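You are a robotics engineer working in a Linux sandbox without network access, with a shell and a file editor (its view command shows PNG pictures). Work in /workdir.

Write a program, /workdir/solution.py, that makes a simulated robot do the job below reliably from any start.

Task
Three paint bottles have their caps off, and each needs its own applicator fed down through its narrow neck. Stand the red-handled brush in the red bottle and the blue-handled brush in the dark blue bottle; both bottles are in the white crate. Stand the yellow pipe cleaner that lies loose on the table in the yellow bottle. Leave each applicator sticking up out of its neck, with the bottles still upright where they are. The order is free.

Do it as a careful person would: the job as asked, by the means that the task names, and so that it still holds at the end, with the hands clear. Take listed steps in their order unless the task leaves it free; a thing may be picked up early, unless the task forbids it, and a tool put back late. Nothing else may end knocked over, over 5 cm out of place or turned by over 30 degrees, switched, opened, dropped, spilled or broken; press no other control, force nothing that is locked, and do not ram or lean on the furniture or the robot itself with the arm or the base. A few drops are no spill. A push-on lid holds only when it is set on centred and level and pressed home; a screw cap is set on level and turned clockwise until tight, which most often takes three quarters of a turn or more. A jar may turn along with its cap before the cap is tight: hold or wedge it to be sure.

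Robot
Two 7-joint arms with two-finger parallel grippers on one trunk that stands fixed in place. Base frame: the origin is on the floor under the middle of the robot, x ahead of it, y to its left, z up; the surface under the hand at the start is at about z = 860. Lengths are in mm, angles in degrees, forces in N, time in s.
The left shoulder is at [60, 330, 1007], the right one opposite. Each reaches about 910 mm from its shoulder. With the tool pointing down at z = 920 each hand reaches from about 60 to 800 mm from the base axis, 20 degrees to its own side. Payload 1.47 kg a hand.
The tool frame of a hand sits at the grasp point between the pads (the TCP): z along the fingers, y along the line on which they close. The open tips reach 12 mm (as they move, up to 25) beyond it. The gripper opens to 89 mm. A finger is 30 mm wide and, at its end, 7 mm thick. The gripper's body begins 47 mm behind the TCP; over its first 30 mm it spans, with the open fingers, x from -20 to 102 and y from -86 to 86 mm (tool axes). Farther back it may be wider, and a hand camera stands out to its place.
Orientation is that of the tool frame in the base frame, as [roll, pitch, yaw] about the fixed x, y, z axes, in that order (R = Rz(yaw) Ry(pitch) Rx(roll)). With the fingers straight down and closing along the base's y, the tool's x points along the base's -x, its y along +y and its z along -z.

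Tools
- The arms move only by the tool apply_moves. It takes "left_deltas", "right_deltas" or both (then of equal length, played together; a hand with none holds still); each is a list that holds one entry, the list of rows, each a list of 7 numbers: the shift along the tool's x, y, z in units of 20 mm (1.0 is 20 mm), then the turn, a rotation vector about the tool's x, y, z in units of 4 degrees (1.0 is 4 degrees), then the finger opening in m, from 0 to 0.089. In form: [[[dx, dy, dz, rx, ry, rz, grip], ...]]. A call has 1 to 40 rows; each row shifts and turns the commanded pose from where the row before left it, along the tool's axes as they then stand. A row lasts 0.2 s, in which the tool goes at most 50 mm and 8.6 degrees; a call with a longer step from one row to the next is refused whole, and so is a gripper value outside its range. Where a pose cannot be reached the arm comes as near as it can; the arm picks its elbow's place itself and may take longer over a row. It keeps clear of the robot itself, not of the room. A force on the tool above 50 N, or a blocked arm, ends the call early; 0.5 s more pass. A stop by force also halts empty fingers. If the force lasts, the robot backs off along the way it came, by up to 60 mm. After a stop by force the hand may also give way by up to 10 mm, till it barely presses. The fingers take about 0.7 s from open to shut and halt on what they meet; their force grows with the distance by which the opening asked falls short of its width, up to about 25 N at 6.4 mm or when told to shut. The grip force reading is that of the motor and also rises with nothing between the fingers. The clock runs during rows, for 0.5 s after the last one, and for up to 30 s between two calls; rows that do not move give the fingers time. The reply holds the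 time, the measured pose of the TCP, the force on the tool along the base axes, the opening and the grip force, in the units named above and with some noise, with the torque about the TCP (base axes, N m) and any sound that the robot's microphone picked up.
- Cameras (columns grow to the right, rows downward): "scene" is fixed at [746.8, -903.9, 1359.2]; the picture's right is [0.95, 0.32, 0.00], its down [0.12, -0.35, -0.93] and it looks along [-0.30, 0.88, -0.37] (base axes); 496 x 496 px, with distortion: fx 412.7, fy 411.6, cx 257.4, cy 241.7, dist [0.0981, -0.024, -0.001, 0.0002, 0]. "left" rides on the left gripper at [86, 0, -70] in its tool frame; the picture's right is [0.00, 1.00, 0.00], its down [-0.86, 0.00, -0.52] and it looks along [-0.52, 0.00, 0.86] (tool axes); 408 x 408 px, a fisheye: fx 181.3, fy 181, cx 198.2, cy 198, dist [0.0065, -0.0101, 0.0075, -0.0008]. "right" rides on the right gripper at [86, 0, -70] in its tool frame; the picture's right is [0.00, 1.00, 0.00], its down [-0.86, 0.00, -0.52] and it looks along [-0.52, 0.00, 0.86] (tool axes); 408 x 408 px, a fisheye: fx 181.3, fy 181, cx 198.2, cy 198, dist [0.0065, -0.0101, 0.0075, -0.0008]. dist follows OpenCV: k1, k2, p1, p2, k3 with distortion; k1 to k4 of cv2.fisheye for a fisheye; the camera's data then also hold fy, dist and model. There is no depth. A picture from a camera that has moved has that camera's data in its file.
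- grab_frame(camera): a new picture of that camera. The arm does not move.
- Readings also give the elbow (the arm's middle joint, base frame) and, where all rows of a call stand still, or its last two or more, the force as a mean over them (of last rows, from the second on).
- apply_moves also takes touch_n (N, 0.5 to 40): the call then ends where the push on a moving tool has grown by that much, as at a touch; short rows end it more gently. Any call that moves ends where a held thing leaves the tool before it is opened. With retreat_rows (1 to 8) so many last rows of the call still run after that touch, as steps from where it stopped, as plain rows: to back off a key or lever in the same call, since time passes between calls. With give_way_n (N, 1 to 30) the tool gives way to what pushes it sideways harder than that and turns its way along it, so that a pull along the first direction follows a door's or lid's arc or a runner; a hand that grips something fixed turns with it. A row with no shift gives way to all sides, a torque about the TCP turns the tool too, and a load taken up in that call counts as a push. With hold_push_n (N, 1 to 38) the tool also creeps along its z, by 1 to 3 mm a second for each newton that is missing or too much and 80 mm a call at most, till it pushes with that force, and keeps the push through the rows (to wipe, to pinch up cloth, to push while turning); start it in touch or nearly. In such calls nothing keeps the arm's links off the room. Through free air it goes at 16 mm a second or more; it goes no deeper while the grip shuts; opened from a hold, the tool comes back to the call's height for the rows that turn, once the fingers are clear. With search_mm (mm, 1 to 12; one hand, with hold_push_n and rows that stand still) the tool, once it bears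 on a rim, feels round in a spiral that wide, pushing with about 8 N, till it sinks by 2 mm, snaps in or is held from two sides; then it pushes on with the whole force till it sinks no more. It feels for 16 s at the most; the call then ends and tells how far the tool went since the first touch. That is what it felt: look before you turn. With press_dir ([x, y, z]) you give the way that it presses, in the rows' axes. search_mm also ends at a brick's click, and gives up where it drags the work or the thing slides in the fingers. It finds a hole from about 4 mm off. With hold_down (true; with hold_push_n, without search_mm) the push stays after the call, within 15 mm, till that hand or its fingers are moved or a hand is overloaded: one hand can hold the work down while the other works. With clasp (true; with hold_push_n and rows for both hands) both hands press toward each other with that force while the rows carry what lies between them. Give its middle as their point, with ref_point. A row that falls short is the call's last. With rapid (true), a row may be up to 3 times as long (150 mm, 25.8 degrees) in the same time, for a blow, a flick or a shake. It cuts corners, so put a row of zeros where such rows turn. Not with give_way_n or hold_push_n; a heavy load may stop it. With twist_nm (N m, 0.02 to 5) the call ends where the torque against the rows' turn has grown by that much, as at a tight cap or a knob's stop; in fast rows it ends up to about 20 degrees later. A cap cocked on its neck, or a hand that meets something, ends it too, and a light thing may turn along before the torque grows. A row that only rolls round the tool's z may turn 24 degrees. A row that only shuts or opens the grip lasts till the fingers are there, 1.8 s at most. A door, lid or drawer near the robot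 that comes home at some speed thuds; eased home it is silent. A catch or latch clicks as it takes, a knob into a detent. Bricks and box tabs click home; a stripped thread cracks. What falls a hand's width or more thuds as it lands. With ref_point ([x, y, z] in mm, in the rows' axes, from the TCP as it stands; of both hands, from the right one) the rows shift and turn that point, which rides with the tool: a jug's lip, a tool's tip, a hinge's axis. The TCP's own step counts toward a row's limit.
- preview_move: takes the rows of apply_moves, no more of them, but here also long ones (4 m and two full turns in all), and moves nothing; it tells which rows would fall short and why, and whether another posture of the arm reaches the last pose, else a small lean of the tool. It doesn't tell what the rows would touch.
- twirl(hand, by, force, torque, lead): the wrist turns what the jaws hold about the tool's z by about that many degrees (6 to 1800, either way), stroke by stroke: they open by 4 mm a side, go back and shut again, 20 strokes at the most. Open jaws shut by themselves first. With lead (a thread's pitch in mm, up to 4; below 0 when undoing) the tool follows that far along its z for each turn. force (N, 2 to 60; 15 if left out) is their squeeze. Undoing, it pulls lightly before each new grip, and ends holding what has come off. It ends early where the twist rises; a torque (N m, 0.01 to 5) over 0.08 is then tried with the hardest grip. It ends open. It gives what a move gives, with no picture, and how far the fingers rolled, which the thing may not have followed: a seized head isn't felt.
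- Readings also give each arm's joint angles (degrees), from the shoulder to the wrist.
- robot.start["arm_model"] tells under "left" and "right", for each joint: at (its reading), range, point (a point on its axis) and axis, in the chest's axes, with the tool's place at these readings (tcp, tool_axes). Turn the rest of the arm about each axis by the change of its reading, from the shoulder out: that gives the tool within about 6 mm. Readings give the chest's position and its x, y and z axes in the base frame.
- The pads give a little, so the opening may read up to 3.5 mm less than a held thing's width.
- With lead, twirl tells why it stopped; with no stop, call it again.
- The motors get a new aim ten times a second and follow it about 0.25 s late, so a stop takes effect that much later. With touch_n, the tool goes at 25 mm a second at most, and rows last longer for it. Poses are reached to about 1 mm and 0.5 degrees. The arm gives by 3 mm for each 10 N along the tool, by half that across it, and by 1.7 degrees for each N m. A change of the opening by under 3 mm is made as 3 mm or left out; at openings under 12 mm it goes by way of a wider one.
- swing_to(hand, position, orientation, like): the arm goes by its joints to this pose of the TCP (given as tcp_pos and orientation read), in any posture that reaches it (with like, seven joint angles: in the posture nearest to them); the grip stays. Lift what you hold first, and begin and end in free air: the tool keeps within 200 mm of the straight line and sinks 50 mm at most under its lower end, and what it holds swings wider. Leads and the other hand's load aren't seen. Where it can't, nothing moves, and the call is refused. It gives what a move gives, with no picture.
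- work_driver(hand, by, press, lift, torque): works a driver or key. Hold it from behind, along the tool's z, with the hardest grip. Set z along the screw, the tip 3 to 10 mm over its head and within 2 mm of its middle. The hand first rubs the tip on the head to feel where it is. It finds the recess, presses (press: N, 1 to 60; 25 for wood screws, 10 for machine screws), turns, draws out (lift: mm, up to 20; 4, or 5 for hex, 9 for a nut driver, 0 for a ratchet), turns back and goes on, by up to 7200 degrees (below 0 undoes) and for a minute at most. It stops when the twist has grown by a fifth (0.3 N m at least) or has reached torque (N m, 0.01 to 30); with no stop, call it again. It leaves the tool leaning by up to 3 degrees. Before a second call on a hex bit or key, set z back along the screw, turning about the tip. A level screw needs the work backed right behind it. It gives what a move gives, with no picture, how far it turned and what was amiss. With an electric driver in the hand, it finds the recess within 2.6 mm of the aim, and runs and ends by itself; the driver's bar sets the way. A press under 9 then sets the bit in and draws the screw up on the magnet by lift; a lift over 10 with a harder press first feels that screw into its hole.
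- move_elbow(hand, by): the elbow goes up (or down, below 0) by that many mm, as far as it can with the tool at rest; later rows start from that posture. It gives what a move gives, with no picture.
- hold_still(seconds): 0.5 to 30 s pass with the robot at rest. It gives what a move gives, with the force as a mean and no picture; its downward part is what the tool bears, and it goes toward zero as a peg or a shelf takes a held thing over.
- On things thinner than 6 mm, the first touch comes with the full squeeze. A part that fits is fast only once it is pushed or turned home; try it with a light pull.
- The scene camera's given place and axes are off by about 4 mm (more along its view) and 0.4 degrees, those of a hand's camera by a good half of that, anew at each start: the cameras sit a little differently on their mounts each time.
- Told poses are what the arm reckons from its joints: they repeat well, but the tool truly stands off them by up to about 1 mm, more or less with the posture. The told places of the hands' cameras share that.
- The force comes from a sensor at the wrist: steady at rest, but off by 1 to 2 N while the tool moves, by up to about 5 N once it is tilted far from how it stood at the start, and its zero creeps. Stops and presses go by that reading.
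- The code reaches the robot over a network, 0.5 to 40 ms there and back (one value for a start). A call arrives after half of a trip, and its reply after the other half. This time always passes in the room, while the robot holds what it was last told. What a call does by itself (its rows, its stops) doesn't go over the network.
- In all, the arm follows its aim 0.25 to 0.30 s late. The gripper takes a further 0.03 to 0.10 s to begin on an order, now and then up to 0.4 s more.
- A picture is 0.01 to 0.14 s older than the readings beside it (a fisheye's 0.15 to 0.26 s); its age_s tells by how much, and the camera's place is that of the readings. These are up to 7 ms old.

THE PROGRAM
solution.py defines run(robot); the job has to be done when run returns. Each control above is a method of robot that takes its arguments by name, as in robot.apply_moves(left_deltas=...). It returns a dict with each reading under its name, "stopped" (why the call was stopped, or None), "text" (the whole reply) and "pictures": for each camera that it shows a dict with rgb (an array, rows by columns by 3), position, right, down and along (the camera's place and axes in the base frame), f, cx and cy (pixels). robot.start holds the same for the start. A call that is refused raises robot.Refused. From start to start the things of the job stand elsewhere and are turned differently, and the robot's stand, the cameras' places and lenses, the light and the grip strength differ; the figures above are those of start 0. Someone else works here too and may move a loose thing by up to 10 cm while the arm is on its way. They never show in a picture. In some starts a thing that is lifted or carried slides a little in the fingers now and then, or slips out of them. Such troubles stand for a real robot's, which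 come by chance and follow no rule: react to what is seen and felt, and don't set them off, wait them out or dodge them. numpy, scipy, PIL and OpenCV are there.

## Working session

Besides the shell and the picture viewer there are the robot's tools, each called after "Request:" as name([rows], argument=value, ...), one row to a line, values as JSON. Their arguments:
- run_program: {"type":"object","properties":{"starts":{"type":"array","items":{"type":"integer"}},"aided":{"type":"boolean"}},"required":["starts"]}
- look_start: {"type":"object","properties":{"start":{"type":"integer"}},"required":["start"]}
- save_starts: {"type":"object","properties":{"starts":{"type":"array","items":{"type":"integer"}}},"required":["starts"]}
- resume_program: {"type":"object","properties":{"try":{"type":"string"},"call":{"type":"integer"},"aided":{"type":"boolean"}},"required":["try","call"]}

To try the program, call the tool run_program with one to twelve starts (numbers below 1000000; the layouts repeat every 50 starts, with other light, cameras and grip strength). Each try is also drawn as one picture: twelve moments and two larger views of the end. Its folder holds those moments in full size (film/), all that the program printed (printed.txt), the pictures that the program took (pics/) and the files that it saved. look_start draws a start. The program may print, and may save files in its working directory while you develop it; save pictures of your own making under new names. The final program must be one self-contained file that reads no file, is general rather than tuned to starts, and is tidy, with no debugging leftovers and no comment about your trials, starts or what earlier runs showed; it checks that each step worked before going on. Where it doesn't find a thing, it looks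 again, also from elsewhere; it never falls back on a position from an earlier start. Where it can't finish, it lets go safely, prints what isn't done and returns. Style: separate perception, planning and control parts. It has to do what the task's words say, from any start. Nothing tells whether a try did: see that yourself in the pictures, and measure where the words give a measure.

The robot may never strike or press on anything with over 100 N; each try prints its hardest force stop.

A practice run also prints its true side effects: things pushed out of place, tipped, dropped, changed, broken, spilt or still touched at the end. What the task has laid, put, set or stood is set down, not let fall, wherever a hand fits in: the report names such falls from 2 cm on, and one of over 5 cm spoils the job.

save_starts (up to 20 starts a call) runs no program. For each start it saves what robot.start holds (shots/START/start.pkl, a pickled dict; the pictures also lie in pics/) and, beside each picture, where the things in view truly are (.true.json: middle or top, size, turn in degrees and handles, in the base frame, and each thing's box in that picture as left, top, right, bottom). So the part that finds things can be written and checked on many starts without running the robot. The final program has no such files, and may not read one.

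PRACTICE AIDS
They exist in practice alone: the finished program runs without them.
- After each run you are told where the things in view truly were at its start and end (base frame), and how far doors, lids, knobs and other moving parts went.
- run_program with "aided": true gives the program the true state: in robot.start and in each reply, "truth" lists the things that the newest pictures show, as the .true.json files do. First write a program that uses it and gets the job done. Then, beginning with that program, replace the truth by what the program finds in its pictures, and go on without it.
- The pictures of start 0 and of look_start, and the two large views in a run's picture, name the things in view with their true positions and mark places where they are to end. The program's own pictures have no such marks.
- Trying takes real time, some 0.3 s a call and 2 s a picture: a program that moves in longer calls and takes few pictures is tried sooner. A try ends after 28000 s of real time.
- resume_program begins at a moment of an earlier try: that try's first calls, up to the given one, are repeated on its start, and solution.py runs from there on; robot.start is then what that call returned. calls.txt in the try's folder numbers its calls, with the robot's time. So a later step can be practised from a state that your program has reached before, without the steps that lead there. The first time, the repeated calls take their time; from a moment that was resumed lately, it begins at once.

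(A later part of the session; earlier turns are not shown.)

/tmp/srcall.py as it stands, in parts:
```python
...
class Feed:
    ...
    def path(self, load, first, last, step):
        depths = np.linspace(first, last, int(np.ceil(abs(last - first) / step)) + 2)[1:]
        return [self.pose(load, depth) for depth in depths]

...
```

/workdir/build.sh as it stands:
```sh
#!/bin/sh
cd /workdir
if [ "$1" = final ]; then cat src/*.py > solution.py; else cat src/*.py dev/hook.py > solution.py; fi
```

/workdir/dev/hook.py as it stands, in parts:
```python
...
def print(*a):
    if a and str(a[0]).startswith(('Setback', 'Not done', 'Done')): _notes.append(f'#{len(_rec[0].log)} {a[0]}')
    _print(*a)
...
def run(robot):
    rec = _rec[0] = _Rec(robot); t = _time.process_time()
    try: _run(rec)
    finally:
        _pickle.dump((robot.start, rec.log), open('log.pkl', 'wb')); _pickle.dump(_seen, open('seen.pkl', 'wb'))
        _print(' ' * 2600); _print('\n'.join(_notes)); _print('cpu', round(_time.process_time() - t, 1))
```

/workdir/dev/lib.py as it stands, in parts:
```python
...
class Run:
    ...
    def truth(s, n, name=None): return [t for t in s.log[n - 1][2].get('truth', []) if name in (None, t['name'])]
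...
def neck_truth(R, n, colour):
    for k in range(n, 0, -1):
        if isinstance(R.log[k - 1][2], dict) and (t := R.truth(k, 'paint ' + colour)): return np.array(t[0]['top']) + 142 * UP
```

```bash
cd /workdir && python3 - <<'E'
import sys,os; sys.path.insert(0,'dev')
from lib import *
for run in ['015_start16','015_start10','013_start12','013_start13','013_start14','012_start6','012_start1']:
    R=Run(run+'/.'); n0=[n for n,e in enumerate(R.log,1) if 'lower' in e[3]][-1]
    neck=neck_truth(R,n0,'yellow'); print(run,neck)
    for n in range(n0,len(R.log)+1):
        e=R.log[n-1]; t=R.truth(n,'pipe cleaner') if isinstance(e[2],dict) else None
        if t: print('   ',n,'/'.join(e[3][-3:])[-28:],e[2].get('time'),np.array(t[0]['centre'])-neck,'tilt',t[0]['tilt'],'foot',t[0]['foot_top_z'][0]-neck[2], e[2].get('left_ft_force'))
E
```

```text
015_start16 [ 305. -119. 1006.]
    201 lower/feel/follow 349.3 [  3. -11. -26.] tilt 1 foot -110.0 [-0.6, -1.1, -0.7]
    202 feed/open/follow 350.4 [ -7. -10. -16.] tilt 9 foot -101.0 [-0.6, -0.8, -1.1]
    203 feed/line/follow 352.2 [ -8.  -8. -16.] tilt 15 foot -100.0 [-0.5, -1.1, -1.0]
    204 stand/feed/look None [ -8.  -8. -16.] tilt 15 foot -100.0 None
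    205 travel/reach/swing 355.5 [ -8.  -8. -16.] tilt 15 foot -100.0 [-0.5, -1.0, -1.0]
    206 reach/swing/swing 358.0 [ -8.  -8. -16.] tilt 15 foot -100.0 [-0.6, 0.5, -0.9]
    207 reach/swing/swing 359.7 [ -8.  -8. -16.] tilt 15 foot -100.0 [-0.1, 0.4, -0.4]
015_start10 [ 194.  -27. 1006.]
    161 lower/feel/follow 266.0 [  8.  -2. -25.] tilt 0 foot -108.0 [0.1, -0.2, 0.4]
    162 feed/open/follow 267.2 [ 12.   1. -15.] tilt 8 foot -99.0 [0.1, 0.1, 0.6]
    163 feed/line/follow 269.1 [ 11.   0. -14.] tilt 16 foot -97.0 [-0.1, 0.2, 0.5]
    164 stand/feed/look None [ 11.   0. -14.] tilt 16 foot -97.0 None
    165 travel/reach/swing 271.7 [ 11.   1. -13.] tilt 16 foot -97.0 [0.1, 0.2, 0.2]
    166 travel/reach/swing 274.1 [ 11.   1. -13.] tilt 16 foot -97.0 [-0.1, 0.2, 0.0]
013_start12 [ 412. -211. 1006.]
    189 lower/feel/follow 311.3 [  7.   5. -27.] tilt 0 foot -111.0 [-0.1, -0.2, -0.4]
    190 feed/open/follow 312.4 [  9.   8. -15.] tilt 7 foot -100.0 [0.0, -0.5, 0.0]
    191 feed/line/follow 314.3 [  8.   7. -13.] tilt 16 foot -97.0 [0.0, -0.6, -0.5]
    192 stand/feed/look None [  8.   7. -13.] tilt 16 foot -97.0 None
    193 travel/reach/swing 317.1 [  8.   7. -13.] tilt 16 foot -97.0 [-0.1, -0.2, -0.3]
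    194 reach/swing/swing 318.9 [  8.   7. -13.] tilt 16 foot -97.0 [-0.1, -0.2, -0.1]
    195 reach/swing/swing 320.6 [  8.   7. -13.] tilt 16 foot -97.0 [-0.2, -0.7, -0.6]
013_start13 [ 322.  -68. 1006.]
    160 lower/feel/follow 268.5 [  8.   2. -22.] tilt 1 foot -106.0 [-0.7, 3.3, 0.7]
    161 feed/open/follow 269.6 [ 12.   2. -13.] tilt 8 foot -98.0 [-0.5, 3.3, 0.6]
    162 feed/line/follow 271.4 [ 11.   3. -12.] tilt 16 foot -96.0 [-0.5, 3.4, 0.1]
    163 stand/feed/look None [ 11.   3. -12.] tilt 16 foot -96.0 None
    164 travel/reach/swing 274.3 [ 11.   3. -12.] tilt 16 foot -96.0 [-0.7, 2.9, 0.2]
    165 travel/reach/swing 276.9 [ 11.   3. -12.] tilt 16 foot -96.0 [0.0, 0.7, -0.1]
013_start14 [ 394. -211. 1006.]
    163 lower/feel/follow 272.8 [  5.   8. -24.] tilt 1 foot -108.0 [0.4, 0.2, 0.4]
    164 feed/open/follow 273.9 [  5.  11. -17.] tilt 8 foot -101.0 [0.2, -0.3, 0.1]
    165 feed/line/follow 276.0 [  5.   9. -16.] tilt 15 foot -100.0 [0.2, -0.4, 0.3]
    166 stand/feed/look None [  5.   9. -16.] tilt 15 foot -100.0 None
    167 travel/reach/swing 278.9 [  5.   9. -16.] tilt 15 foot -100.0 [0.2, -0.2, 0.4]
    168 reach/swing/swing 281.5 [  5.   9. -16.] tilt 15 foot -100.0 [-0.1, 0.0, -0.1]
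    169 reach/swing/swing 283.4 [  5.   9. -16.] tilt 15 foot -100.0 [-0.1, 0.1, -0.2]
012_start6 [ 242.  -73. 1006.]
    194 lower/feel/follow 320.4 [ -2.   6. -47.] tilt 1 foot -131.0 [-0.2, -0.3, -0.1]
    195 feed/open/follow 321.8 [  4.  -5. -31.] tilt 9 foot -115.0 [0.0, -0.8, -0.1]
    196 feed/line/follow 323.5 [  0. -10. -52.] tilt 2 foot -136.0 [0.0, -0.8, -0.4]
    197 stand/feed/look None [  0. -10. -52.] tilt 2 foot -136.0 None
    198 travel/reach/swing 325.9 [  7.  -5. -59.] tilt 7 foot -144.0 [-0.2, -0.8, -0.1]
    199 reach/swing/swing 328.4 [  7.  -5. -59.] tilt 7 foot -144.0 [-0.1, -0.8, -0.2]
    200 reach/swing/swing 330.7 [  7.  -5. -59.] tilt 7 foot -144.0 [-0.2, -0.9, 0.0]
    201 travel/reach/swing 333.3 [  7.  -5. -59.] tilt 7 foot -144.0 [-0.2, -0.5, 0.0]
012_start1 [ 425. -259. 1006.]
    168 lower/feel/follow 278.5 [ -3.   5. -48.] tilt 0 foot -132.0 [-0.8, 0.0, -0.2]
    169 feed/open/follow 279.6 [ -9.   4. -25.] tilt 9 foot -109.0 [-0.4, 0.0, -0.1]
    170 feed/line/follow 281.4 [ -8.   4. -18.] tilt 15 foot -102.0 [-0.3, -0.1, -0.3]
    171 stand/feed/look None [ -8.   4. -18.] tilt 15 foot -102.0 None
    172 travel/reach/swing 284.4 [ -9.   4. -16.] tilt 16 foot -100.0 [-0.4, 0.0, -0.2]
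    173 reach/swing/swing 287.0 [ -9.   4. -16.] tilt 16 foot -100.0 [-0.3, 0.3, -0.1]
    174 reach/swing/swing 289.5 [ -9.   4. -16.] tilt 16 foot -100.0 [-0.5, 0.3, -0.1]
```

```bash
cd /workdir && sed -i "s/_print(' ' \* 2600); /_print('\\\\n' * 60); /" dev/hook.py && tail -2 dev/hook.py && ./build.sh
```

```text
        _pickle.dump((robot.start, rec.log), open('log.pkl', 'wb')); _pickle.dump(_seen, open('seen.pkl', 'wb'))
        _print('\n' * 60); _print('\n'.join(_notes)); _print('cpu', round(_time.process_time() - t, 1))
```

Request:
run_program(starts=[19,20,21,22,23,24,25,26,27,28,29,36], aided=true)

```text
start 19: the program ran to its end; ended at 284 s after 169 calls; force stops 0; side effects: none; picture: runs/016_start19/film.png
truly, at the start (base frame, mm): art brush middle [252.0, -74.0, 865.0], turned 146.0 degrees; paint red top [800.0, 37.0, 871.0], turned 180.0 degrees; art brush middle [234.0, 114.0, 865.0], turned -40.0 degrees; paint blue top [848.0, 74.0, 871.0], turned 180.0 degrees; pipe cleaner middle [226.0, -222.0, 855.0], turned 90.0 degrees; paint yellow top [448.0, -243.0, 864.0], turned -17.0 degrees; paint bottle middle [448.0, -243.0, 933.0], turned -17.0 degrees; paint bowl middle [543.0, -203.0, 918.0], turned 180.0 degrees; left snap tab of the clear bead box middle [488.0, -363.0, 890.0], turned to -0.0 degrees (shut 0.0, open 60.0); paint bowl middle [543.0, -203.0, 910.0], turned 180.0 degrees; paint bowl middle [543.0, -203.0, 903.0], turned 180.0 degrees; paint bowl middle [543.0, -203.0, 895.0], turned 180.0 degrees; paint bowl middle [543.0, -203.0, 888.0], turned 180.0 degrees; clear bead box lid middle [545.0, -431.0, 892.0], turned to -0.0 degrees (shut 0.0, open 100.0); clear bead box middle [544.0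, -431.0, 875.0], turned -179.0 degrees; craft feather middle [675.0, -209.0, 937.0], turned 151.0 degrees
truly, at the end (base frame, mm): art brush middle [799.0, 36.0, 983.0], turned -8.0 degrees; paint red top [800.0, 37.0, 871.0], turned 180.0 degrees; art brush middle [847.0, 74.0, 983.0], turned -5.0 degrees; paint blue top [848.0, 74.0, 871.0], turned 180.0 degrees; pipe cleaner middle [456.0, -236.0, 992.0], turned -37.0 degrees; paint yellow top [448.0, -243.0, 864.0], turned -17.0 degrees; right snap tab of the clear bead box middle [492.0, -503.0, 890.0], turned to -0.0 degrees (shut 0.0, open 60.0); left snap tab of the clear bead box middle [488.0, -363.0, 890.0], turned to -0.0 degrees (shut 0.0, open 60.0); paint bottle middle [448.0, -243.0, 933.0], turned -17.0 degrees; clear bead box lid middle [545.0, -431.0, 892.0], turned to -0.0 degrees (shut 0.0, open 100.0); wooden plaque middle [510.0, 510.0, 864.0], turned 180.0 degrees; rubber stamp middle [490.0, 630.0, 899.0], turned -102.0 degrees; wooden bead middle [548.0, -497.0, 869.0], turned 180.0 degrees; glue stick cap middle [490.0, 730.0, 943.0], turned -90.0 degrees; clear bead box middle [544.0, -431.0, 875.0], turned -179.0 degrees; mixing pot middle [500.0, 295.0, 890.0], turned 180.0 degrees
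truly, parts that move: left snap tab of the clear bead box turns from 0 (shut) to 60 (open) degrees: -0 at the start, -0 to -0 on the way, -0 at the end; clear bead box lid turns from 0 (shut) to 100 (open) degrees: -0 at the start, -0 to -0 on the way, -0 at the end; right snap tab of the clear bead box turns from 0 (shut) to 60 (open) degrees: -0 at the start, -0 to -0 on the way, -0 at the end; craft glue pump slides from 0 (shut) to 13 (open) mm: -0 at the start, -0 to -0 on the way, -0 at the end
 -14, 149, 87, 75, 64] F [0.1, 0.5, -1.2] w 35.9 
  #152 252s swing persist/<lambda>/stand/feed/aim/park/travel/reach/swing r [329.6, -470.4, 1200.4] q [-28, -39, 0, 116, 1, 88, -8] F [-0.5, -0.5, 0.8] w 35.9 
  #153 253s apply persist/<lambda>/stand/feed/aim/open r [329.7, -470.4, 1200.3] q [-27, -39, 0, 116, 1, 88, -8] F [-0.5, -0.6, 0.8] w 88.4 
  #154 255s swing persist/<lambda>/stand/feed/aim/travel/reach/swing l [429.9, -215.2, 1191.7] q [51, 1, 4, 109, -1, 9, 1] F [-0.3, -0.3, -0.1] w 3.3 
  #155 259s swing persist/<lambda>/stand/feed/aim/watch_feed/travel/reach/swing r [347.5, -317.8, 1117.6] q [-46, -54, 0, 153, 60, 92, -108] F [-0.3, -0.2, -0.2] w 88.4 
  #156 pic right persist/<lambda>/stand/feed/aim/measure_load/look
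  #157 260s apply persist/<lambda>/stand/feed/aim/measure_load/line l [444.3, -236.2, 1192.5] q [51, 6, 4, 103, -2, 10, 2] F [-0.2, 0.0, -0.1] w 3.3 
  #158 pic right persist/<lambda>/stand/feed/aim/measure_load/look
  #159 261s apply persist/<lambda>/stand/feed/aim/line l [445.3, -237.9, 1199.2] q [51, 6, 4, 101, -1, 12, 0] F [-0.2, -0.1, -0.1] w 3.3 
  #160 263s apply persist/<lambda>/stand/feed/enter/line l [445.3, -237.6, 1168.4] q [51, 7, 4, 105, -1, 7, 1] F [-0.1, -0.1, -0.2] w 3.3 
  #161 267s apply persist/<lambda>/stand/feed/enter/feel l [444.9, -237.1, 1117.9] q [51, 9, 4, 111, -3, 0, 2] F [-0.1, -0.3, 0.1] w 3.3 
  #162 pic right persist/<lambda>/stand/feed/enter/look
  #163 274s apply persist/<lambda>/stand/feed/lower/feel l [445.7, -238.0, 1032.7] q [55, 16, 0, 116, -4, -12, 4] F [-0.2, -0.1, -0.1] w 3.3 
  #164 275s apply persist/<lambda>/stand/feed/open l [445.7, -238.0, 1032.9] q [55, 16, 0, 116, -4, -12, 4] F [0.1, -0.1, -0.1] w 55.1 
  #165 277s apply persist/<lambda>/stand/feed/line l [402.4, -173.7, 1077.5] q [54, -1, 0, 131, -6, -9, 5] F [-0.2, -0.4, 0.0] w 55.1 
  #166 pic right persist/<lambda>/stand/feed/look
  #167 280s swing persist/rest/park/travel/reach/swing r [330.0, -470.1, 1200.4] q [-27, -40, 0, 116, 1, 88, -8] F [-0.8, -0.7, 0.6] w 88.4 
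  #168 282s swing persist/rest/park/travel/reach/swing/swing l [555.8, 222.3, 1144.3] q [12, -20, 0, 124, -1, 39, -1] F [0.3, -0.1, 0.0] w 55.1 
  #169 284s swing persist/rest/park/travel/reach/swing/swing l [329.7, 470.8, 1200.1] q [-28, -39, 0, 116, 1, 88, -8] F [0.1, 0.0, -0.1] w 55.1 
Done: all three applicators stand in their bottles.





























































#169 Done: all three applicators stand in their bottles.
cpu 32.3

start 20: the program ran to its end; ended at 298 s after 182 calls; force stops 0; side effects: none; picture: runs/016_start20/film.png
truly, at the start (base frame, mm): art brush middle [421.0, -104.0, 865.0], turned -157.0 degrees; paint red top [800.0, -13.0, 871.0], turned 180.0 degrees; art brush middle [285.0, 85.0, 865.0], turned -51.0 degrees; paint blue top [848.0, 24.0, 871.0], turned 180.0 degrees; pipe cleaner middle [226.0, -272.0, 855.0], turned 90.0 degrees; paint yellow top [431.0, -205.0, 864.0], turned 9.0 degrees; paint bottle middle [431.0, -205.0, 933.0], turned 9.0 degrees; scribbled scrap middle [474.0, 109.0, 860.0], turned -152.0 degrees; paint bowl middle [543.0, -253.0, 918.0], turned 180.0 degrees; mixing pot middle [500.0, 245.0, 890.0], turned 180.0 degrees; paint bowl middle [543.0, -253.0, 910.0], turned 180.0 degrees; paint bowl middle [543.0, -253.0, 903.0], turned 180.0 degrees; paint bowl middle [543.0, -253.0, 895.0], turned 180.0 degrees; paint bowl middle [543.0, -253.0, 888.0], turned 180.0 degrees; paint pot middle [605.0, 212.0, 890.0], turned 180.0 degrees; left snap tab of the clear bead box middle [488.0, -413.0, 890.0], turned to -0.0 degrees (shut 0.0, open 60.0)
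truly, at the end (base frame, mm): art brush middle [798.0, -14.0, 983.0], turned -13.0 degrees; paint red top [799.0, -13.0, 871.0], turned 180.0 degrees; art brush middle [847.0, 24.0, 983.0], turned -5.0 degrees; paint blue top [848.0, 24.0, 871.0], turned 180.0 degrees; pipe cleaner middle [442.0, -209.0, 994.0], turned -98.0 degrees; paint yellow top [432.0, -206.0, 864.0], turned 8.0 degrees; left snap tab of the clear bead box middle [488.0, -413.0, 890.0], turned to -0.0 degrees (shut 0.0, open 60.0); right snap tab of the clear bead box middle [492.0, -553.0, 890.0], turned to -0.0 degrees (shut 0.0, open 60.0); rubber stamp middle [490.0, 580.0, 899.0], turned -102.0 degrees; clear bead box lid middle [545.0, -481.0, 892.0], turned to -0.0 degrees (shut 0.0, open 100.0); wooden plaque middle [510.0, 460.0, 864.0], turned 180.0 degrees; clear bead box middle [544.0, -481.0, 875.0], turned -179.0 degrees; paint bottle middle [432.0, -206.0, 933.0], turned 8.0 degrees; wooden bead middle [555.0, -459.0, 869.0], turned 180.0 degrees; wooden bead middle [548.0, -547.0, 869.0], turned 180.0 degrees; wooden bead middle [570.0, -493.0, 869.0], turned 180.0 degrees
truly, parts that move: left snap tab of the clear bead box turns from 0 (shut) to 60 (open) degrees: -0 at the start, -0 to -0 on the way, -0 at the end; right snap tab of the clear bead box turns from 0 (shut) to 60 (open) degrees: -0 at the start, -0 to -0 on the way, -0 at the end; clear bead box lid turns from 0 (shut) to 100 (open) degrees: -0 at the start, -0 to -0 on the way, -0 at the end; craft glue pump slides from 0 (shut) to 13 (open) mm: -0 at the start, -0 to -0 on the way, -0 at the end
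[10, -35, -13, 149, 87, 76, 64] F [-0.3, -0.2, -0.1] w 36.1 
  #165 263s swing persist/<lambda>/stand/feed/aim/park/travel/reach/swing r [330.0, -470.3, 1200.1] q [-27, -39, 0, 116, 1, 88, -8] F [0.2, -0.1, -0.3] w 36.1 
  #166 264s apply persist/<lambda>/stand/feed/aim/open r [330.0, -470.4, 1200.1] q [-27, -39, 0, 116, 1, 88, -8] F [0.2, 0.1, 0.0] w 88.8 
  #167 266s swing persist/<lambda>/stand/feed/aim/travel/reach/swing l [411.8, -177.8, 1190.0] q [52, -6, 2, 118, 1, 7, -1] F [-1.0, -1.5, 0.4] w 2.8 
  #168 270s swing persist/<lambda>/stand/feed/aim/watch_feed/travel/reach/swing r [334.2, -280.5, 1118.4] q [-40, -55, 0, 153, 60, 95, -112] F [0.1, -0.3, 0.0] w 88.8 
  #169 pic right persist/<lambda>/stand/feed/aim/measure_load/look
  #170 271s apply persist/<lambda>/stand/feed/aim/measure_load/line l [427.2, -199.0, 1190.6] q [52, -1, 3, 113, 0, 8, -1] F [-0.9, -1.6, 0.8] w 2.8 
  #171 pic right persist/<lambda>/stand/feed/aim/measure_load/look
  #172 273s apply persist/<lambda>/stand/feed/aim/line l [427.4, -198.9, 1199.4] q [52, -1, 3, 112, 1, 7, 0] F [-0.5, -1.2, 0.3] w 2.8 
  #173 274s apply persist/<lambda>/stand/feed/enter/line l [426.9, -198.7, 1169.2] q [52, 0, 3, 116, 0, 2, 0] F [-0.8, -1.6, 0.7] w 2.8 
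  #174 279s apply persist/<lambda>/stand/feed/enter/feel l [424.6, -199.9, 1120.3] q [51, 2, 3, 121, 0, -5, 0] F [-2.6, -3.4, 0.2] w 2.8 
  #175 pic right persist/<lambda>/stand/feed/enter/look
  #176 287s apply persist/<lambda>/stand/feed/lower/feel l [429.0, -197.1, 1033.8] q [56, 9, -1, 127, 0, -18, 0] F [-0.7, -1.5, 0.5] w 2.8 
  #177 288s apply persist/<lambda>/stand/feed/open l [427.9, -197.9, 1033.8] q [57, 10, -2, 127, 0, -18, 0] F [-0.9, -1.8, 0.5] w 54.3 
  #178 290s apply persist/<lambda>/stand/feed/line l [381.9, -134.3, 1077.0] q [56, -8, 0, 141, 6, -14, -5] F [-1.1, -2.0, 0.6] w 54.3 
  #179 pic right persist/<lambda>/stand/feed/look
  #180 292s swing persist/rest/park/travel/reach/swing r [330.5, -470.4, 1199.7] q [-28, -40, 0, 116, 1, 88, -8] F [0.3, 0.5, -0.2] w 88.8 
  #181 295s swing persist/rest/park/travel/reach/swing/swing l [534.6, 205.5, 1135.5] q [13, -24, 0, 129, 4, 37, -7] F [0.0, -0.8, 0.7] w 54.3 
  #182 298s swing persist/rest/park/travel/reach/swing/swing l [330.6, 469.7, 1199.7] q [-27, -39, 0, 116, 1, 88, -8] F [0.6, -0.2, 0.2] w 54.3 
Done: all three applicators stand in their bottles.





























































#182 Done: all three applicators stand in their bottles.
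cpu 32.7

start 21: the program ran to its end; ended at 275 s after 167 calls; force stops 0; side effects: none; picture: runs/016_start21/film.png
truly, at the start (base frame, mm): art brush middle [277.0, -115.0, 865.0], turned 144.0 degrees; paint red top [800.0, -13.0, 871.0], turned 180.0 degrees; art brush middle [253.0, 4.0, 865.0], turned -173.0 degrees; paint blue top [848.0, 24.0, 871.0], turned 180.0 degrees; pipe cleaner middle [226.0, -272.0, 855.0], turned 90.0 degrees; paint yellow top [492.0, -106.0, 864.0], turned -171.0 degrees; paint bottle middle [492.0, -106.0, 933.0], turned -171.0 degrees; paint bowl middle [543.0, -253.0, 918.0], turned 180.0 degrees; paint bowl middle [543.0, -253.0, 910.0], turned 180.0 degrees; paint bowl middle [543.0, -253.0, 903.0], turned 180.0 degrees; paint bowl middle [543.0, -253.0, 895.0], turned 180.0 degrees; paint bowl middle [543.0, -253.0, 888.0], turned 180.0 degrees; left snap tab of the clear bead box middle [488.0, -413.0, 890.0], turned to -0.0 degrees (shut 0.0, open 60.0); craft feather middle [675.0, -259.0, 937.0], turned 151.0 degrees; wide glass jar middle [685.0, -243.0, 919.0], turned 180.0 degrees; craft feather middle [692.0, -253.0, 918.0], turned 17.0 degrees
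truly, at the end (base frame, mm): art brush middle [798.0, -13.0, 983.0], turned -6.0 degrees; paint red top [799.0, -13.0, 871.0], turned 180.0 degrees; art brush middle [847.0, 25.0, 983.0], turned -5.0 degrees; paint blue top [848.0, 24.0, 871.0], turned 180.0 degrees; pipe cleaner middle [500.0, -100.0, 991.0], turned -36.0 degrees; paint yellow top [492.0, -106.0, 864.0], turned -171.0 degrees; left snap tab of the clear bead box middle [488.0, -413.0, 890.0], turned to -0.0 degrees (shut 0.0, open 60.0); right snap tab of the clear bead box middle [492.0, -553.0, 890.0], turned to -0.0 degrees (shut 0.0, open 60.0); rubber stamp middle [490.0, 580.0, 899.0], turned -102.0 degrees; clear bead box lid middle [545.0, -481.0, 892.0], turned to -0.0 degrees (shut 0.0, open 100.0); wooden plaque middle [510.0, 460.0, 864.0], turned 180.0 degrees; clear bead box middle [544.0, -481.0, 875.0], turned -179.0 degrees; wooden bead middle [548.0, -547.0, 869.0], turned 180.0 degrees; wooden bead middle [570.0, -493.0, 869.0], turned 180.0 degrees; wooden bead middle [572.0, -448.0, 869.0], turned 180.0 degrees; wooden stirrer middle [550.0, 390.0, 861.0], turned 176.0 degrees
truly, parts that move: left snap tab of the clear bead box turns from 0 (shut) to 60 (open) degrees: -0 at the start, -0 to -0 on the way, -0 at the end; right snap tab of the clear bead box turns from 0 (shut) to 60 (open) degrees: -0 at the start, -0 to -0 on the way, -0 at the end; clear bead box lid turns from 0 (shut) to 100 (open) degrees: -0 at the start, -0 to -0 on the way, -0 at the end; craft glue pump slides from 0 (shut) to 13 (open) mm: -0 at the start, -0 to -0 on the way, -0 at the end
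6, 1169.7] q [9, -35, -13, 149, 87, 76, 64] F [0.0, -0.4, 0.6] w 36.1 
  #150 245s swing persist/<lambda>/stand/feed/aim/park/travel/reach/swing r [329.3, -470.4, 1200.0] q [-27, -40, 0, 116, 1, 88, -8] F [-0.2, 0.2, 0.2] w 36.1 
  #151 246s apply persist/<lambda>/stand/feed/aim/open r [329.4, -470.0, 1199.9] q [-27, -40, 0, 116, 1, 88, -8] F [-0.4, 0.1, 0.1] w 88.3 
  #152 248s swing persist/<lambda>/stand/feed/aim/travel/reach/swing l [465.8, -82.1, 1191.7] q [45, -14, 0, 125, 0, 8, 0] F [0.2, -0.2, 0.6] w 2.8 
  #153 251s swing persist/<lambda>/stand/feed/aim/watch_feed/travel/reach/swing r [398.6, -196.1, 1117.8] q [12, -58, -1, 160, 55, 35, -69] F [0.0, 0.0, 0.4] w 88.3 
  #154 pic right persist/<lambda>/stand/feed/aim/measure_load/look
  #155 252s apply persist/<lambda>/stand/feed/aim/measure_load/line l [484.5, -100.3, 1192.3] q [45, -9, 0, 120, 0, 8, 0] F [0.3, -0.1, 0.3] w 2.8 
  #156 pic right persist/<lambda>/stand/feed/aim/measure_load/look
  #157 253s apply persist/<lambda>/stand/feed/aim/line l [486.2, -101.3, 1198.3] q [45, -8, 0, 119, 0, 10, 0] F [0.5, -0.2, 0.2] w 2.8 
  #158 254s apply persist/<lambda>/stand/feed/enter/line l [485.9, -101.8, 1168.6] q [44, -7, 0, 122, 0, 5, 0] F [0.1, -0.5, 0.3] w 2.8 
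  #159 259s apply persist/<lambda>/stand/feed/enter/feel l [486.2, -100.8, 1117.4] q [44, -5, 0, 128, 0, -2, 0] F [0.3, -0.4, 0.5] w 2.8 
  #160 pic right persist/<lambda>/stand/feed/enter/look
  #161 266s apply persist/<lambda>/stand/feed/lower/feel l [485.6, -101.0, 1033.3] q [41, 3, 4, 135, 2, -17, -2] F [0.3, -0.8, 0.6] w 2.8 
  #162 267s apply persist/<lambda>/stand/feed/open l [485.6, -101.0, 1033.4] q [41, 3, 4, 135, 2, -17, -2] F [0.3, -0.9, 0.5] w 54.5 
  #163 269s apply persist/<lambda>/stand/feed/line l [430.2, -44.8, 1078.2] q [44, -16, 0, 147, -2, -9, 2] F [0.4, -0.7, 0.2] w 54.5 
  #164 pic right persist/<lambda>/stand/feed/look
  #165 271s swing persist/rest/park/travel/reach/swing r [329.0, -470.6, 1199.9] q [-27, -40, 0, 116, 1, 88, -8] F [-0.1, 0.1, 0.0] w 88.3 
  #166 273s swing persist/rest/park/travel/reach/swing/swing l [523.3, 267.0, 1132.8] q [8, -28, 0, 132, 0, 39, -3] F [0.7, -0.3, -0.1] w 54.5 
  #167 274s swing persist/rest/park/travel/reach/swing/swing l [328.8, 470.2, 1199.9] q [-27, -40, -1, 117, 1, 88, -8] F [0.4, 0.2, -0.6] w 54.5 
Done: all three applicators stand in their bottles.





























































#167 Done: all three applicators stand in their bottles.
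cpu 32.9

start 22: the program ran to its end; ended at 284 s after 167 calls; force stops 0; side effects: none; picture: runs/016_start22/film.png
truly, at the start (base frame, mm): art brush middle [247.0, -84.0, 865.0], turned 40.0 degrees; paint red top [800.0, 37.0, 871.0], turned 180.0 degrees; art brush middle [353.0, 91.0, 865.0], turned -10.0 degrees; paint blue top [848.0, 74.0, 871.0], turned -180.0 degrees; pipe cleaner middle [226.0, -222.0, 855.0], turned 90.0 degrees; paint yellow top [426.0, -236.0, 864.0], turned 22.0 degrees; scribbled scrap middle [474.0, 159.0, 860.0], turned -152.0 degrees; paint bottle middle [426.0, -236.0, 933.0], turned 22.0 degrees; mixing pot middle [500.0, 295.0, 890.0], turned 180.0 degrees; foil dish middle [624.0, 87.0, 872.0], turned -180.0 degrees; paint bowl middle [543.0, -203.0, 918.0], turned -180.0 degrees; paint bowl middle [543.0, -203.0, 910.0], turned -180.0 degrees; small plastic cup middle [690.0, -24.0, 987.0], turned -180.0 degrees; small plastic cup middle [690.0, -24.0, 983.0], turned -180.0 degrees; small plastic cup middle [690.0, -24.0, 979.0], turned -180.0 degrees; small plastic cup middle [690.0, -24.0, 976.0], turned -180.0 degrees
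truly, at the end (base frame, mm): art brush middle [799.0, 37.0, 983.0], turned -14.0 degrees; paint red top [799.0, 37.0, 871.0], turned 180.0 degrees; art brush middle [847.0, 76.0, 983.0], turned 2.0 degrees; paint blue top [848.0, 75.0, 871.0], turned 180.0 degrees; pipe cleaner middle [435.0, -231.0, 991.0], turned -41.0 degrees; paint yellow top [426.0, -236.0, 864.0], turned 22.0 degrees; right snap tab of the clear bead box middle [492.0, -502.0, 890.0], turned to -0.0 degrees (shut 0.0, open 60.0); left snap tab of the clear bead box middle [488.0, -362.0, 890.0], turned to -0.0 degrees (shut 0.0, open 60.0); paint bottle middle [426.0, -236.0, 933.0], turned 22.0 degrees; clear bead box lid middle [545.0, -431.0, 892.0], turned to -0.0 degrees (shut 0.0, open 100.0); wooden plaque middle [510.0, 510.0, 864.0], turned -180.0 degrees; wooden bead middle [548.0, -497.0, 869.0], turned 180.0 degrees; mixing pot middle [500.0, 295.0, 890.0], turned 180.0 degrees; clear bead box middle [545.0, -431.0, 875.0], turned -178.0 degrees; wooden bead middle [555.0, -409.0, 869.0], turned 180.0 degrees; wooden stirrer middle [550.0, 440.0, 861.0], turned 176.0 degrees
truly, parts that move: left snap tab of the clear bead box turns from 0 (shut) to 60 (open) degrees: -0 at the start, -0 to -0 on the way, -0 at the end; right snap tab of the clear bead box turns from 0 (shut) to 60 (open) degrees: -0 at the start, -0 to -0 on the way, -0 at the end; clear bead box lid turns from 0 (shut) to 100 (open) degrees: -0 at the start, -0 to -0 on the way, -0 at the end; craft glue pump slides from 0 (shut) to 13 (open) mm: -0 at the start, -0 to -0 on the way, -0 at the end
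.3, 1168.1] q [11, -36, -14, 150, 87, 75, 64] F [-0.1, 1.2, -0.1] w 36.0 
  #150 250s swing persist/<lambda>/stand/feed/aim/park/travel/reach/swing r [330.0, -469.1, 1199.9] q [-28, -40, 0, 116, 1, 88, -8] F [0.1, 0.3, -0.2] w 36.0 
  #151 251s apply persist/<lambda>/stand/feed/aim/open r [329.9, -469.2, 1199.8] q [-28, -40, 0, 116, 1, 88, -8] F [0.1, 0.2, -0.4] w 88.5 
  #152 253s swing persist/<lambda>/stand/feed/aim/travel/reach/swing l [407.4, -206.2, 1192.0] q [54, -2, 2, 113, 0, 8, 0] F [2.6, 3.3, 0.4] w 2.4 
  #153 258s swing persist/<lambda>/stand/feed/aim/watch_feed/travel/reach/swing r [325.1, -307.0, 1118.6] q [-50, -58, 0, 154, 59, 99, -111] F [0.1, 0.4, -0.3] w 88.5 
  #154 pic right persist/<lambda>/stand/feed/aim/measure_load/look
  #155 259s apply persist/<lambda>/stand/feed/aim/measure_load/line l [422.2, -227.3, 1192.4] q [54, 2, 2, 108, -1, 9, 1] F [3.1, 3.2, 0.8] w 2.4 
  #156 pic right persist/<lambda>/stand/feed/aim/measure_load/look
  #157 261s apply persist/<lambda>/stand/feed/aim/line l [422.1, -227.1, 1200.5] q [54, 2, 2, 107, 0, 10, 1] F [2.5, 3.0, 0.4] w 2.4 
  #158 262s apply persist/<lambda>/stand/feed/enter/line l [422.0, -226.8, 1169.8] q [54, 3, 2, 111, -1, 6, 1] F [2.9, 3.3, 0.7] w 2.4 
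  #159 266s apply persist/<lambda>/stand/feed/enter/feel l [421.3, -226.9, 1119.1] q [54, 5, 1, 116, -3, -1, 3] F [2.9, 3.2, 0.8] w 2.4 
  #160 pic right persist/<lambda>/stand/feed/enter/look
  #161 273s apply persist/<lambda>/stand/feed/lower/feel l [422.4, -226.9, 1033.4] q [56, 13, 0, 122, -4, -15, 4] F [3.4, 3.0, 0.6] w 2.4 
  #162 275s apply persist/<lambda>/stand/feed/open l [422.4, -226.9, 1033.3] q [56, 13, 0, 122, -4, -15, 4] F [3.5, 3.0, 0.7] w 55.2 
  #163 276s apply persist/<lambda>/stand/feed/line l [380.1, -161.0, 1077.2] q [58, -5, -3, 136, -9, -11, 8] F [2.9, 2.3, 0.3] w 55.2 
  #164 pic right persist/<lambda>/stand/feed/look
  #165 279s swing persist/rest/park/travel/reach/swing r [330.2, -470.0, 1199.9] q [-27, -40, 0, 116, 1, 88, -8] F [0.1, 0.0, -0.5] w 88.5 
  #166 282s swing persist/rest/park/travel/reach/swing/swing l [547.3, 224.6, 1140.0] q [15, -22, -2, 126, -4, 38, 0] F [1.4, 0.9, 1.0] w 55.2 
  #167 284s swing persist/rest/park/travel/reach/swing/swing l [331.0, 469.4, 1200.1] q [-27, -39, 0, 116, 1, 88, -8] F [-0.2, -0.1, 0.3] w 55.2 
Done: all three applicators stand in their bottles.





























































#167 Done: all three applicators stand in their bottles.
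cpu 31.2

start 23: the program ran to its end; ended at 271 s after 165 calls; force stops 0; side effects: none; picture: runs/016_start23/film.png
truly, at the start (base frame, mm): art brush middle [457.0, -51.0, 865.0], turned -4.0 degrees; paint red top [800.0, 37.0, 871.0], turned 180.0 degrees; art brush middle [273.0, 96.0, 865.0], turned 109.0 degrees; pipe cleaner middle [226.0, -222.0, 855.0], turned 90.0 degrees; paint yellow top [437.0, 63.0, 864.0], turned -63.0 degrees; paint bottle middle [437.0, 63.0, 933.0], turned -63.0 degrees; scribbled scrap middle [474.0, 159.0, 860.0], turned -152.0 degrees; mixing pot middle [500.0, 295.0, 890.0], turned 180.0 degrees; paint bowl middle [543.0, -203.0, 918.0], turned 180.0 degrees; paint bowl middle [543.0, -203.0, 910.0], turned 180.0 degrees; paint bowl middle [543.0, -203.0, 903.0], turned 180.0 degrees; paint bowl middle [543.0, -203.0, 895.0], turned 180.0 degrees; paint pot middle [605.0, 262.0, 890.0], turned 180.0 degrees; foil dish middle [624.0, 87.0, 872.0], turned 180.0 degrees; paint bowl middle [543.0, -203.0, 888.0], turned 180.0 degrees; small plastic cup middle [690.0, -24.0, 987.0], turned 180.0 degrees
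truly, at the end (base frame, mm): art brush middle [799.0, 37.0, 983.0], turned 2.0 degrees; paint red top [800.0, 37.0, 871.0], turned 180.0 degrees; art brush middle [847.0, 75.0, 983.0], turned 10.0 degrees; pipe cleaner middle [442.0, 72.0, 992.0], turned -19.0 degrees; paint yellow top [437.0, 63.0, 864.0], turned -63.0 degrees; right snap tab of the clear bead box middle [492.0, -503.0, 890.0], turned to -0.0 degrees (shut 0.0, open 60.0); left snap tab of the clear bead box middle [488.0, -363.0, 890.0], turned to -0.0 degrees (shut 0.0, open 60.0); wooden bead middle [508.0, -443.0, 869.0], turned 180.0 degrees; clear bead box lid middle [545.0, -431.0, 892.0], turned to -0.0 degrees (shut 0.0, open 100.0); wooden bead middle [512.0, -487.0, 869.0], turned 180.0 degrees; wooden bead middle [510.0, -399.0, 869.0], turned 180.0 degrees; wooden plaque middle [510.0, 510.0, 864.0], turned 180.0 degrees; rubber stamp middle [490.0, 630.0, 899.0], turned -102.0 degrees; wooden bead middle [525.0, -415.0, 869.0], turned 180.0 degrees; wooden bead middle [539.0, -466.0, 869.0], turned 180.0 degrees; wooden bead middle [506.0, -355.0, 869.0], turned 180.0 degrees
truly, parts that move: left snap tab of the clear bead box turns from 0 (shut) to 60 (open) degrees: -0 at the start, -0 to -0 on the way, -0 at the end; right snap tab of the clear bead box turns from 0 (shut) to 60 (open) degrees: -0 at the start, -0 to -0 on the way, -0 at the end; clear bead box lid turns from 0 (shut) to 100 (open) degrees: -0 at the start, -0 to -0 on the way, -0 at the end; craft glue pump slides from 0 (shut) to 13 (open) mm: -0 at the start, -0 to -0 on the way, -0 at the end
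r/open r [420.4, -47.5, 1169.3] q [17, -28, -3, 144, 101, 65, 60] F [2.9, 1.3, 0.7] w 36.0 
  #148 239s apply persist/<lambda>/stand/hand_over/line r [400.8, -135.7, 1169.1] q [11, -35, -14, 149, 87, 76, 64] F [2.9, 1.2, 0.2] w 36.0 
  #149 242s swing persist/<lambda>/stand/feed/aim/park/travel/reach/swing r [329.6, -470.2, 1200.3] q [-27, -40, -1, 116, 1, 88, -8] F [0.2, 0.0, 0.2] w 36.0 
  #150 243s apply persist/<lambda>/stand/feed/aim/open r [329.7, -470.2, 1200.1] q [-27, -40, -1, 117, 1, 88, -8] F [0.3, 0.2, 0.1] w 88.7 
  #151 244s swing persist/<lambda>/stand/feed/aim/travel/reach/swing l [407.0, 84.1, 1192.2] q [35, -46, 0, 148, 1, 17, 0] F [-0.1, 0.1, 0.1] w 2.9 
  #152 248s swing persist/<lambda>/stand/feed/aim/watch_feed/travel/reach/swing r [363.7, -44.5, 1117.1] q [43, -47, 0, 162, 0, 2, 0] F [2.2, 0.2, 0.7] w 88.7 
  #153 pic right persist/<lambda>/stand/feed/aim/measure_load/look
  #154 249s apply persist/<lambda>/stand/feed/aim/measure_load/line l [428.7, 68.3, 1192.2] q [35, -40, 0, 145, 1, 14, 0] F [0.1, 0.1, 0.2] w 2.9 
  #155 pic right persist/<lambda>/stand/feed/aim/measure_load/look
  #156 250s apply persist/<lambda>/stand/feed/aim/line l [429.0, 67.2, 1193.4] q [35, -40, 0, 145, 1, 14, 0] F [0.1, 0.2, -0.3] w 2.9 
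  #157 252s apply persist/<lambda>/stand/feed/enter/line l [429.0, 67.3, 1163.5] q [35, -39, 0, 149, 1, 9, 0] F [0.1, 0.1, -0.1] w 2.9 
  #158 256s apply persist/<lambda>/stand/feed/enter/feel l [428.7, 67.6, 1113.1] q [35, -37, 0, 156, 1, 0, -1] F [0.1, 0.1, 0.2] w 2.9 
  #159 pic right persist/<lambda>/stand/feed/enter/look
  #160 263s apply persist/<lambda>/stand/feed/lower/feel l [429.4, 67.3, 1032.6] q [36, -26, 0, 164, 1, -18, -1] F [0.1, 0.2, 0.2] w 2.9 
  #161 264s apply persist/<lambda>/stand/feed/open l [429.4, 67.3, 1032.4] q [36, -26, 0, 164, 1, -18, -1] F [0.1, 0.1, 0.2] w 54.4 
  #162 266s apply persist/<lambda>/stand/feed/line l [366.6, 112.2, 1075.8] q [35, -57, 0, 172, 1, 4, -1] F [0.2, -0.2, 0.1] w 54.4 
  #163 pic right persist/<lambda>/stand/feed/look
  #164 268s swing persist/rest/park/travel/reach/swing r [330.2, -471.2, 1199.5] q [-27, -39, -1, 116, 1, 88, -8] F [0.4, 0.0, 0.0] w 88.7 
  #165 271s swing persist/rest/park/travel/reach/swing l [329.1, 470.2, 1200.0] q [-27, -40, -1, 116, 1, 88, -8] F [0.1, -0.1, -0.2] w 54.4 
Done: all three applicators stand in their bottles.





























































#165 Done: all three applicators stand in their bottles.
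cpu 31.9

start 24: the program ran to its end; ended at 274 s after 170 calls; force stops 0; side effects: none; picture: runs/016_start24/film.png
truly, at the start (base frame, mm): art brush middle [415.0, -115.0, 865.0], turned 123.0 degrees; paint red top [800.0, 37.0, 871.0], turned 180.0 degrees; art brush middle [237.0, 134.0, 865.0], turned -42.0 degrees; paint blue top [848.0, 74.0, 871.0], turned 180.0 degrees; pipe cleaner middle [226.0, -222.0, 855.0], turned 90.0 degrees; paint yellow top [425.0, -278.0, 864.0], turned -34.0 degrees; paint bottle middle [425.0, -278.0, 933.0], turned -34.0 degrees; scribbled scrap middle [474.0, 159.0, 860.0], turned -152.0 degrees; paint bowl middle [543.0, -203.0, 918.0], turned 180.0 degrees; paint bowl middle [543.0, -203.0, 910.0], turned 180.0 degrees; paint bowl middle [543.0, -203.0, 903.0], turned 180.0 degrees; paint bowl middle [543.0, -203.0, 895.0], turned 180.0 degrees; mixing pot middle [500.0, 295.0, 890.0], turned 180.0 degrees; paint bowl middle [543.0, -203.0, 888.0], turned 180.0 degrees; left snap tab of the clear bead box middle [488.0, -363.0, 890.0], turned to -0.0 degrees (shut 0.0, open 60.0); foil dish middle [624.0, 87.0, 872.0], turned 180.0 degrees
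truly, at the end (base frame, mm): art brush middle [798.0, 37.0, 983.0], turned -8.0 degrees; paint red top [800.0, 37.0, 871.0], turned 180.0 degrees; art brush middle [847.0, 75.0, 983.0], turned -1.0 degrees; paint blue top [848.0, 74.0, 871.0], turned 180.0 degrees; pipe cleaner middle [435.0, -277.0, 992.0], turned -71.0 degrees; paint yellow top [425.0, -278.0, 864.0], turned -34.0 degrees; paint bottle middle [425.0, -278.0, 933.0], turned -34.0 degrees; right snap tab of the clear bead box middle [492.0, -503.0, 890.0], turned to -0.0 degrees (shut 0.0, open 60.0); left snap tab of the clear bead box middle [488.0, -363.0, 890.0], turned to -0.0 degrees (shut 0.0, open 60.0); clear bead box lid middle [545.0, -431.0, 892.0], turned to -0.0 degrees (shut 0.0, open 100.0); wooden plaque middle [510.0, 510.0, 864.0], turned 180.0 degrees; clear bead box middle [544.0, -431.0, 875.0], turned -179.0 degrees; mixing pot middle [500.0, 295.0, 890.0], turned 180.0 degrees; wooden stirrer middle [550.0, 440.0, 861.0], turned 176.0 degrees; wooden bead middle [570.0, -443.0, 869.0], turned 180.0 degrees; wooden bead middle [574.0, -487.0, 869.0], turned 180.0 degrees
truly, parts that move: left snap tab of the clear bead box turns from 0 (shut) to 60 (open) degrees: -0 at the start, -0 to -0 on the way, -0 at the end; right snap tab of the clear bead box turns from 0 (shut) to 60 (open) degrees: -0 at the start, -0 to -0 on the way, -0 at the end; clear bead box lid turns from 0 (shut) to 100 (open) degrees: -0 at the start, -0 to -0 on the way, -0 at the end; craft glue pump slides from 0 (shut) to 13 (open) mm: -0 at the start, -0 to -0 on the way, -0 at the end
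, 1167.7] q [11, -35, -14, 149, 87, 76, 64] F [0.5, 0.0, 0.4] w 36.0 
  #153 238s swing persist/<lambda>/stand/feed/aim/park/travel/reach/swing r [329.7, -470.5, 1200.6] q [-27, -40, -1, 116, 1, 88, -8] F [0.6, -0.4, 0.7] w 36.0 
  #154 240s apply persist/<lambda>/stand/feed/aim/open r [329.8, -469.5, 1199.8] q [-27, -40, 0, 117, 1, 88, -8] F [0.2, -0.6, 0.8] w 88.8 
  #155 242s swing persist/<lambda>/stand/feed/aim/travel/reach/swing l [406.3, -246.5, 1192.3] q [54, 3, 4, 106, 0, 9, 0] F [0.4, 0.2, -0.1] w 2.4 
  #156 247s swing persist/<lambda>/stand/feed/aim/watch_feed/travel/reach/swing r [358.8, -360.3, 1124.8] q [-51, -27, -3, 140, 61, 109, -121] F [0.3, -0.1, 0.1] w 88.8 
  #157 pic right persist/<lambda>/stand/feed/aim/measure_load/look
  #158 249s apply persist/<lambda>/stand/feed/aim/measure_load/line l [420.0, -269.7, 1193.0] q [54, 9, 4, 99, -1, 10, 1] F [0.3, 0.3, -0.1] w 2.4 
  #159 pic right persist/<lambda>/stand/feed/aim/measure_load/look
  #160 250s apply persist/<lambda>/stand/feed/aim/line l [422.2, -272.9, 1192.9] q [54, 10, 4, 97, -2, 14, 1] F [0.4, 0.5, -0.2] w 2.4 
  #161 251s apply persist/<lambda>/stand/feed/enter/line l [421.8, -273.1, 1162.5] q [55, 10, 4, 101, -3, 9, 2] F [0.2, 0.3, 0.0] w 2.4 
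  #162 256s apply persist/<lambda>/stand/feed/enter/feel l [421.5, -272.8, 1113.6] q [55, 13, 3, 106, -4, 1, 3] F [0.2, 0.5, 0.1] w 2.4 
  #163 pic right persist/<lambda>/stand/feed/enter/look
  #164 262s apply persist/<lambda>/stand/feed/lower/feel l [421.7, -272.9, 1035.3] q [59, 18, -1, 112, -6, -9, 5] F [0.4, 0.4, -0.1] w 2.4 
  #165 264s apply persist/<lambda>/stand/feed/open l [421.8, -272.9, 1035.2] q [59, 18, -1, 112, -6, -9, 5] F [0.4, 0.4, -0.1] w 54.4 
  #166 266s apply persist/<lambda>/stand/feed/line l [382.0, -207.9, 1082.6] q [57, 1, 1, 126, -5, -6, 4] F [0.3, 0.3, 0.1] w 54.4 
  #167 pic right persist/<lambda>/stand/feed/look
  #168 269s swing persist/rest/park/travel/reach/swing r [330.0, -469.9, 1200.3] q [-28, -39, 0, 116, 1, 88, -8] F [-0.1, 0.6, 0.4] w 88.8 
  #169 272s swing persist/rest/park/travel/reach/swing/swing l [556.2, 201.4, 1149.1] q [14, -19, 0, 121, -1, 40, -2] F [0.1, 0.4, 0.5] w 54.4 
  #170 274s swing persist/rest/park/travel/reach/swing/swing l [330.5, 469.8, 1200.0] q [-27, -39, 0, 116, 1, 88, -8] F [0.0, 0.2, 0.3] w 54.4 
Done: all three applicators stand in their bottles.





























































#170 Done: all three applicators stand in their bottles.
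cpu 33.6

start 25: the program ran to its end; ended at 334 s after 207 calls; force stops 0; side effects: none; picture: runs/016_start25/film.png
truly, at the start (base frame, mm): art brush middle [324.0, 97.0, 865.0], turned -128.0 degrees; paint red top [800.0, 37.0, 871.0], turned 180.0 degrees; art brush middle [443.0, -38.0, 865.0], turned -178.0 degrees; paint blue top [848.0, 74.0, 871.0], turned 180.0 degrees; pipe cleaner middle [226.0, -222.0, 855.0], turned 90.0 degrees; paint yellow top [419.0, -123.0, 864.0], turned -64.0 degrees; paint bottle middle [419.0, -123.0, 933.0], turned -64.0 degrees; paint bowl middle [543.0, -203.0, 918.0], turned 180.0 degrees; paint bowl middle [543.0, -203.0, 910.0], turned 180.0 degrees; paint bowl middle [543.0, -203.0, 903.0], turned 180.0 degrees; paint bowl middle [543.0, -203.0, 895.0], turned 180.0 degrees; paint bowl middle [543.0, -203.0, 888.0], turned 180.0 degrees; left snap tab of the clear bead box middle [488.0, -363.0, 890.0], turned to -0.0 degrees (shut 0.0, open 60.0); scribbled scrap middle [474.0, 159.0, 860.0], turned -152.0 degrees; mixing pot middle [500.0, 295.0, 890.0], turned 180.0 degrees; craft feather middle [675.0, -209.0, 937.0], turned 151.0 degrees
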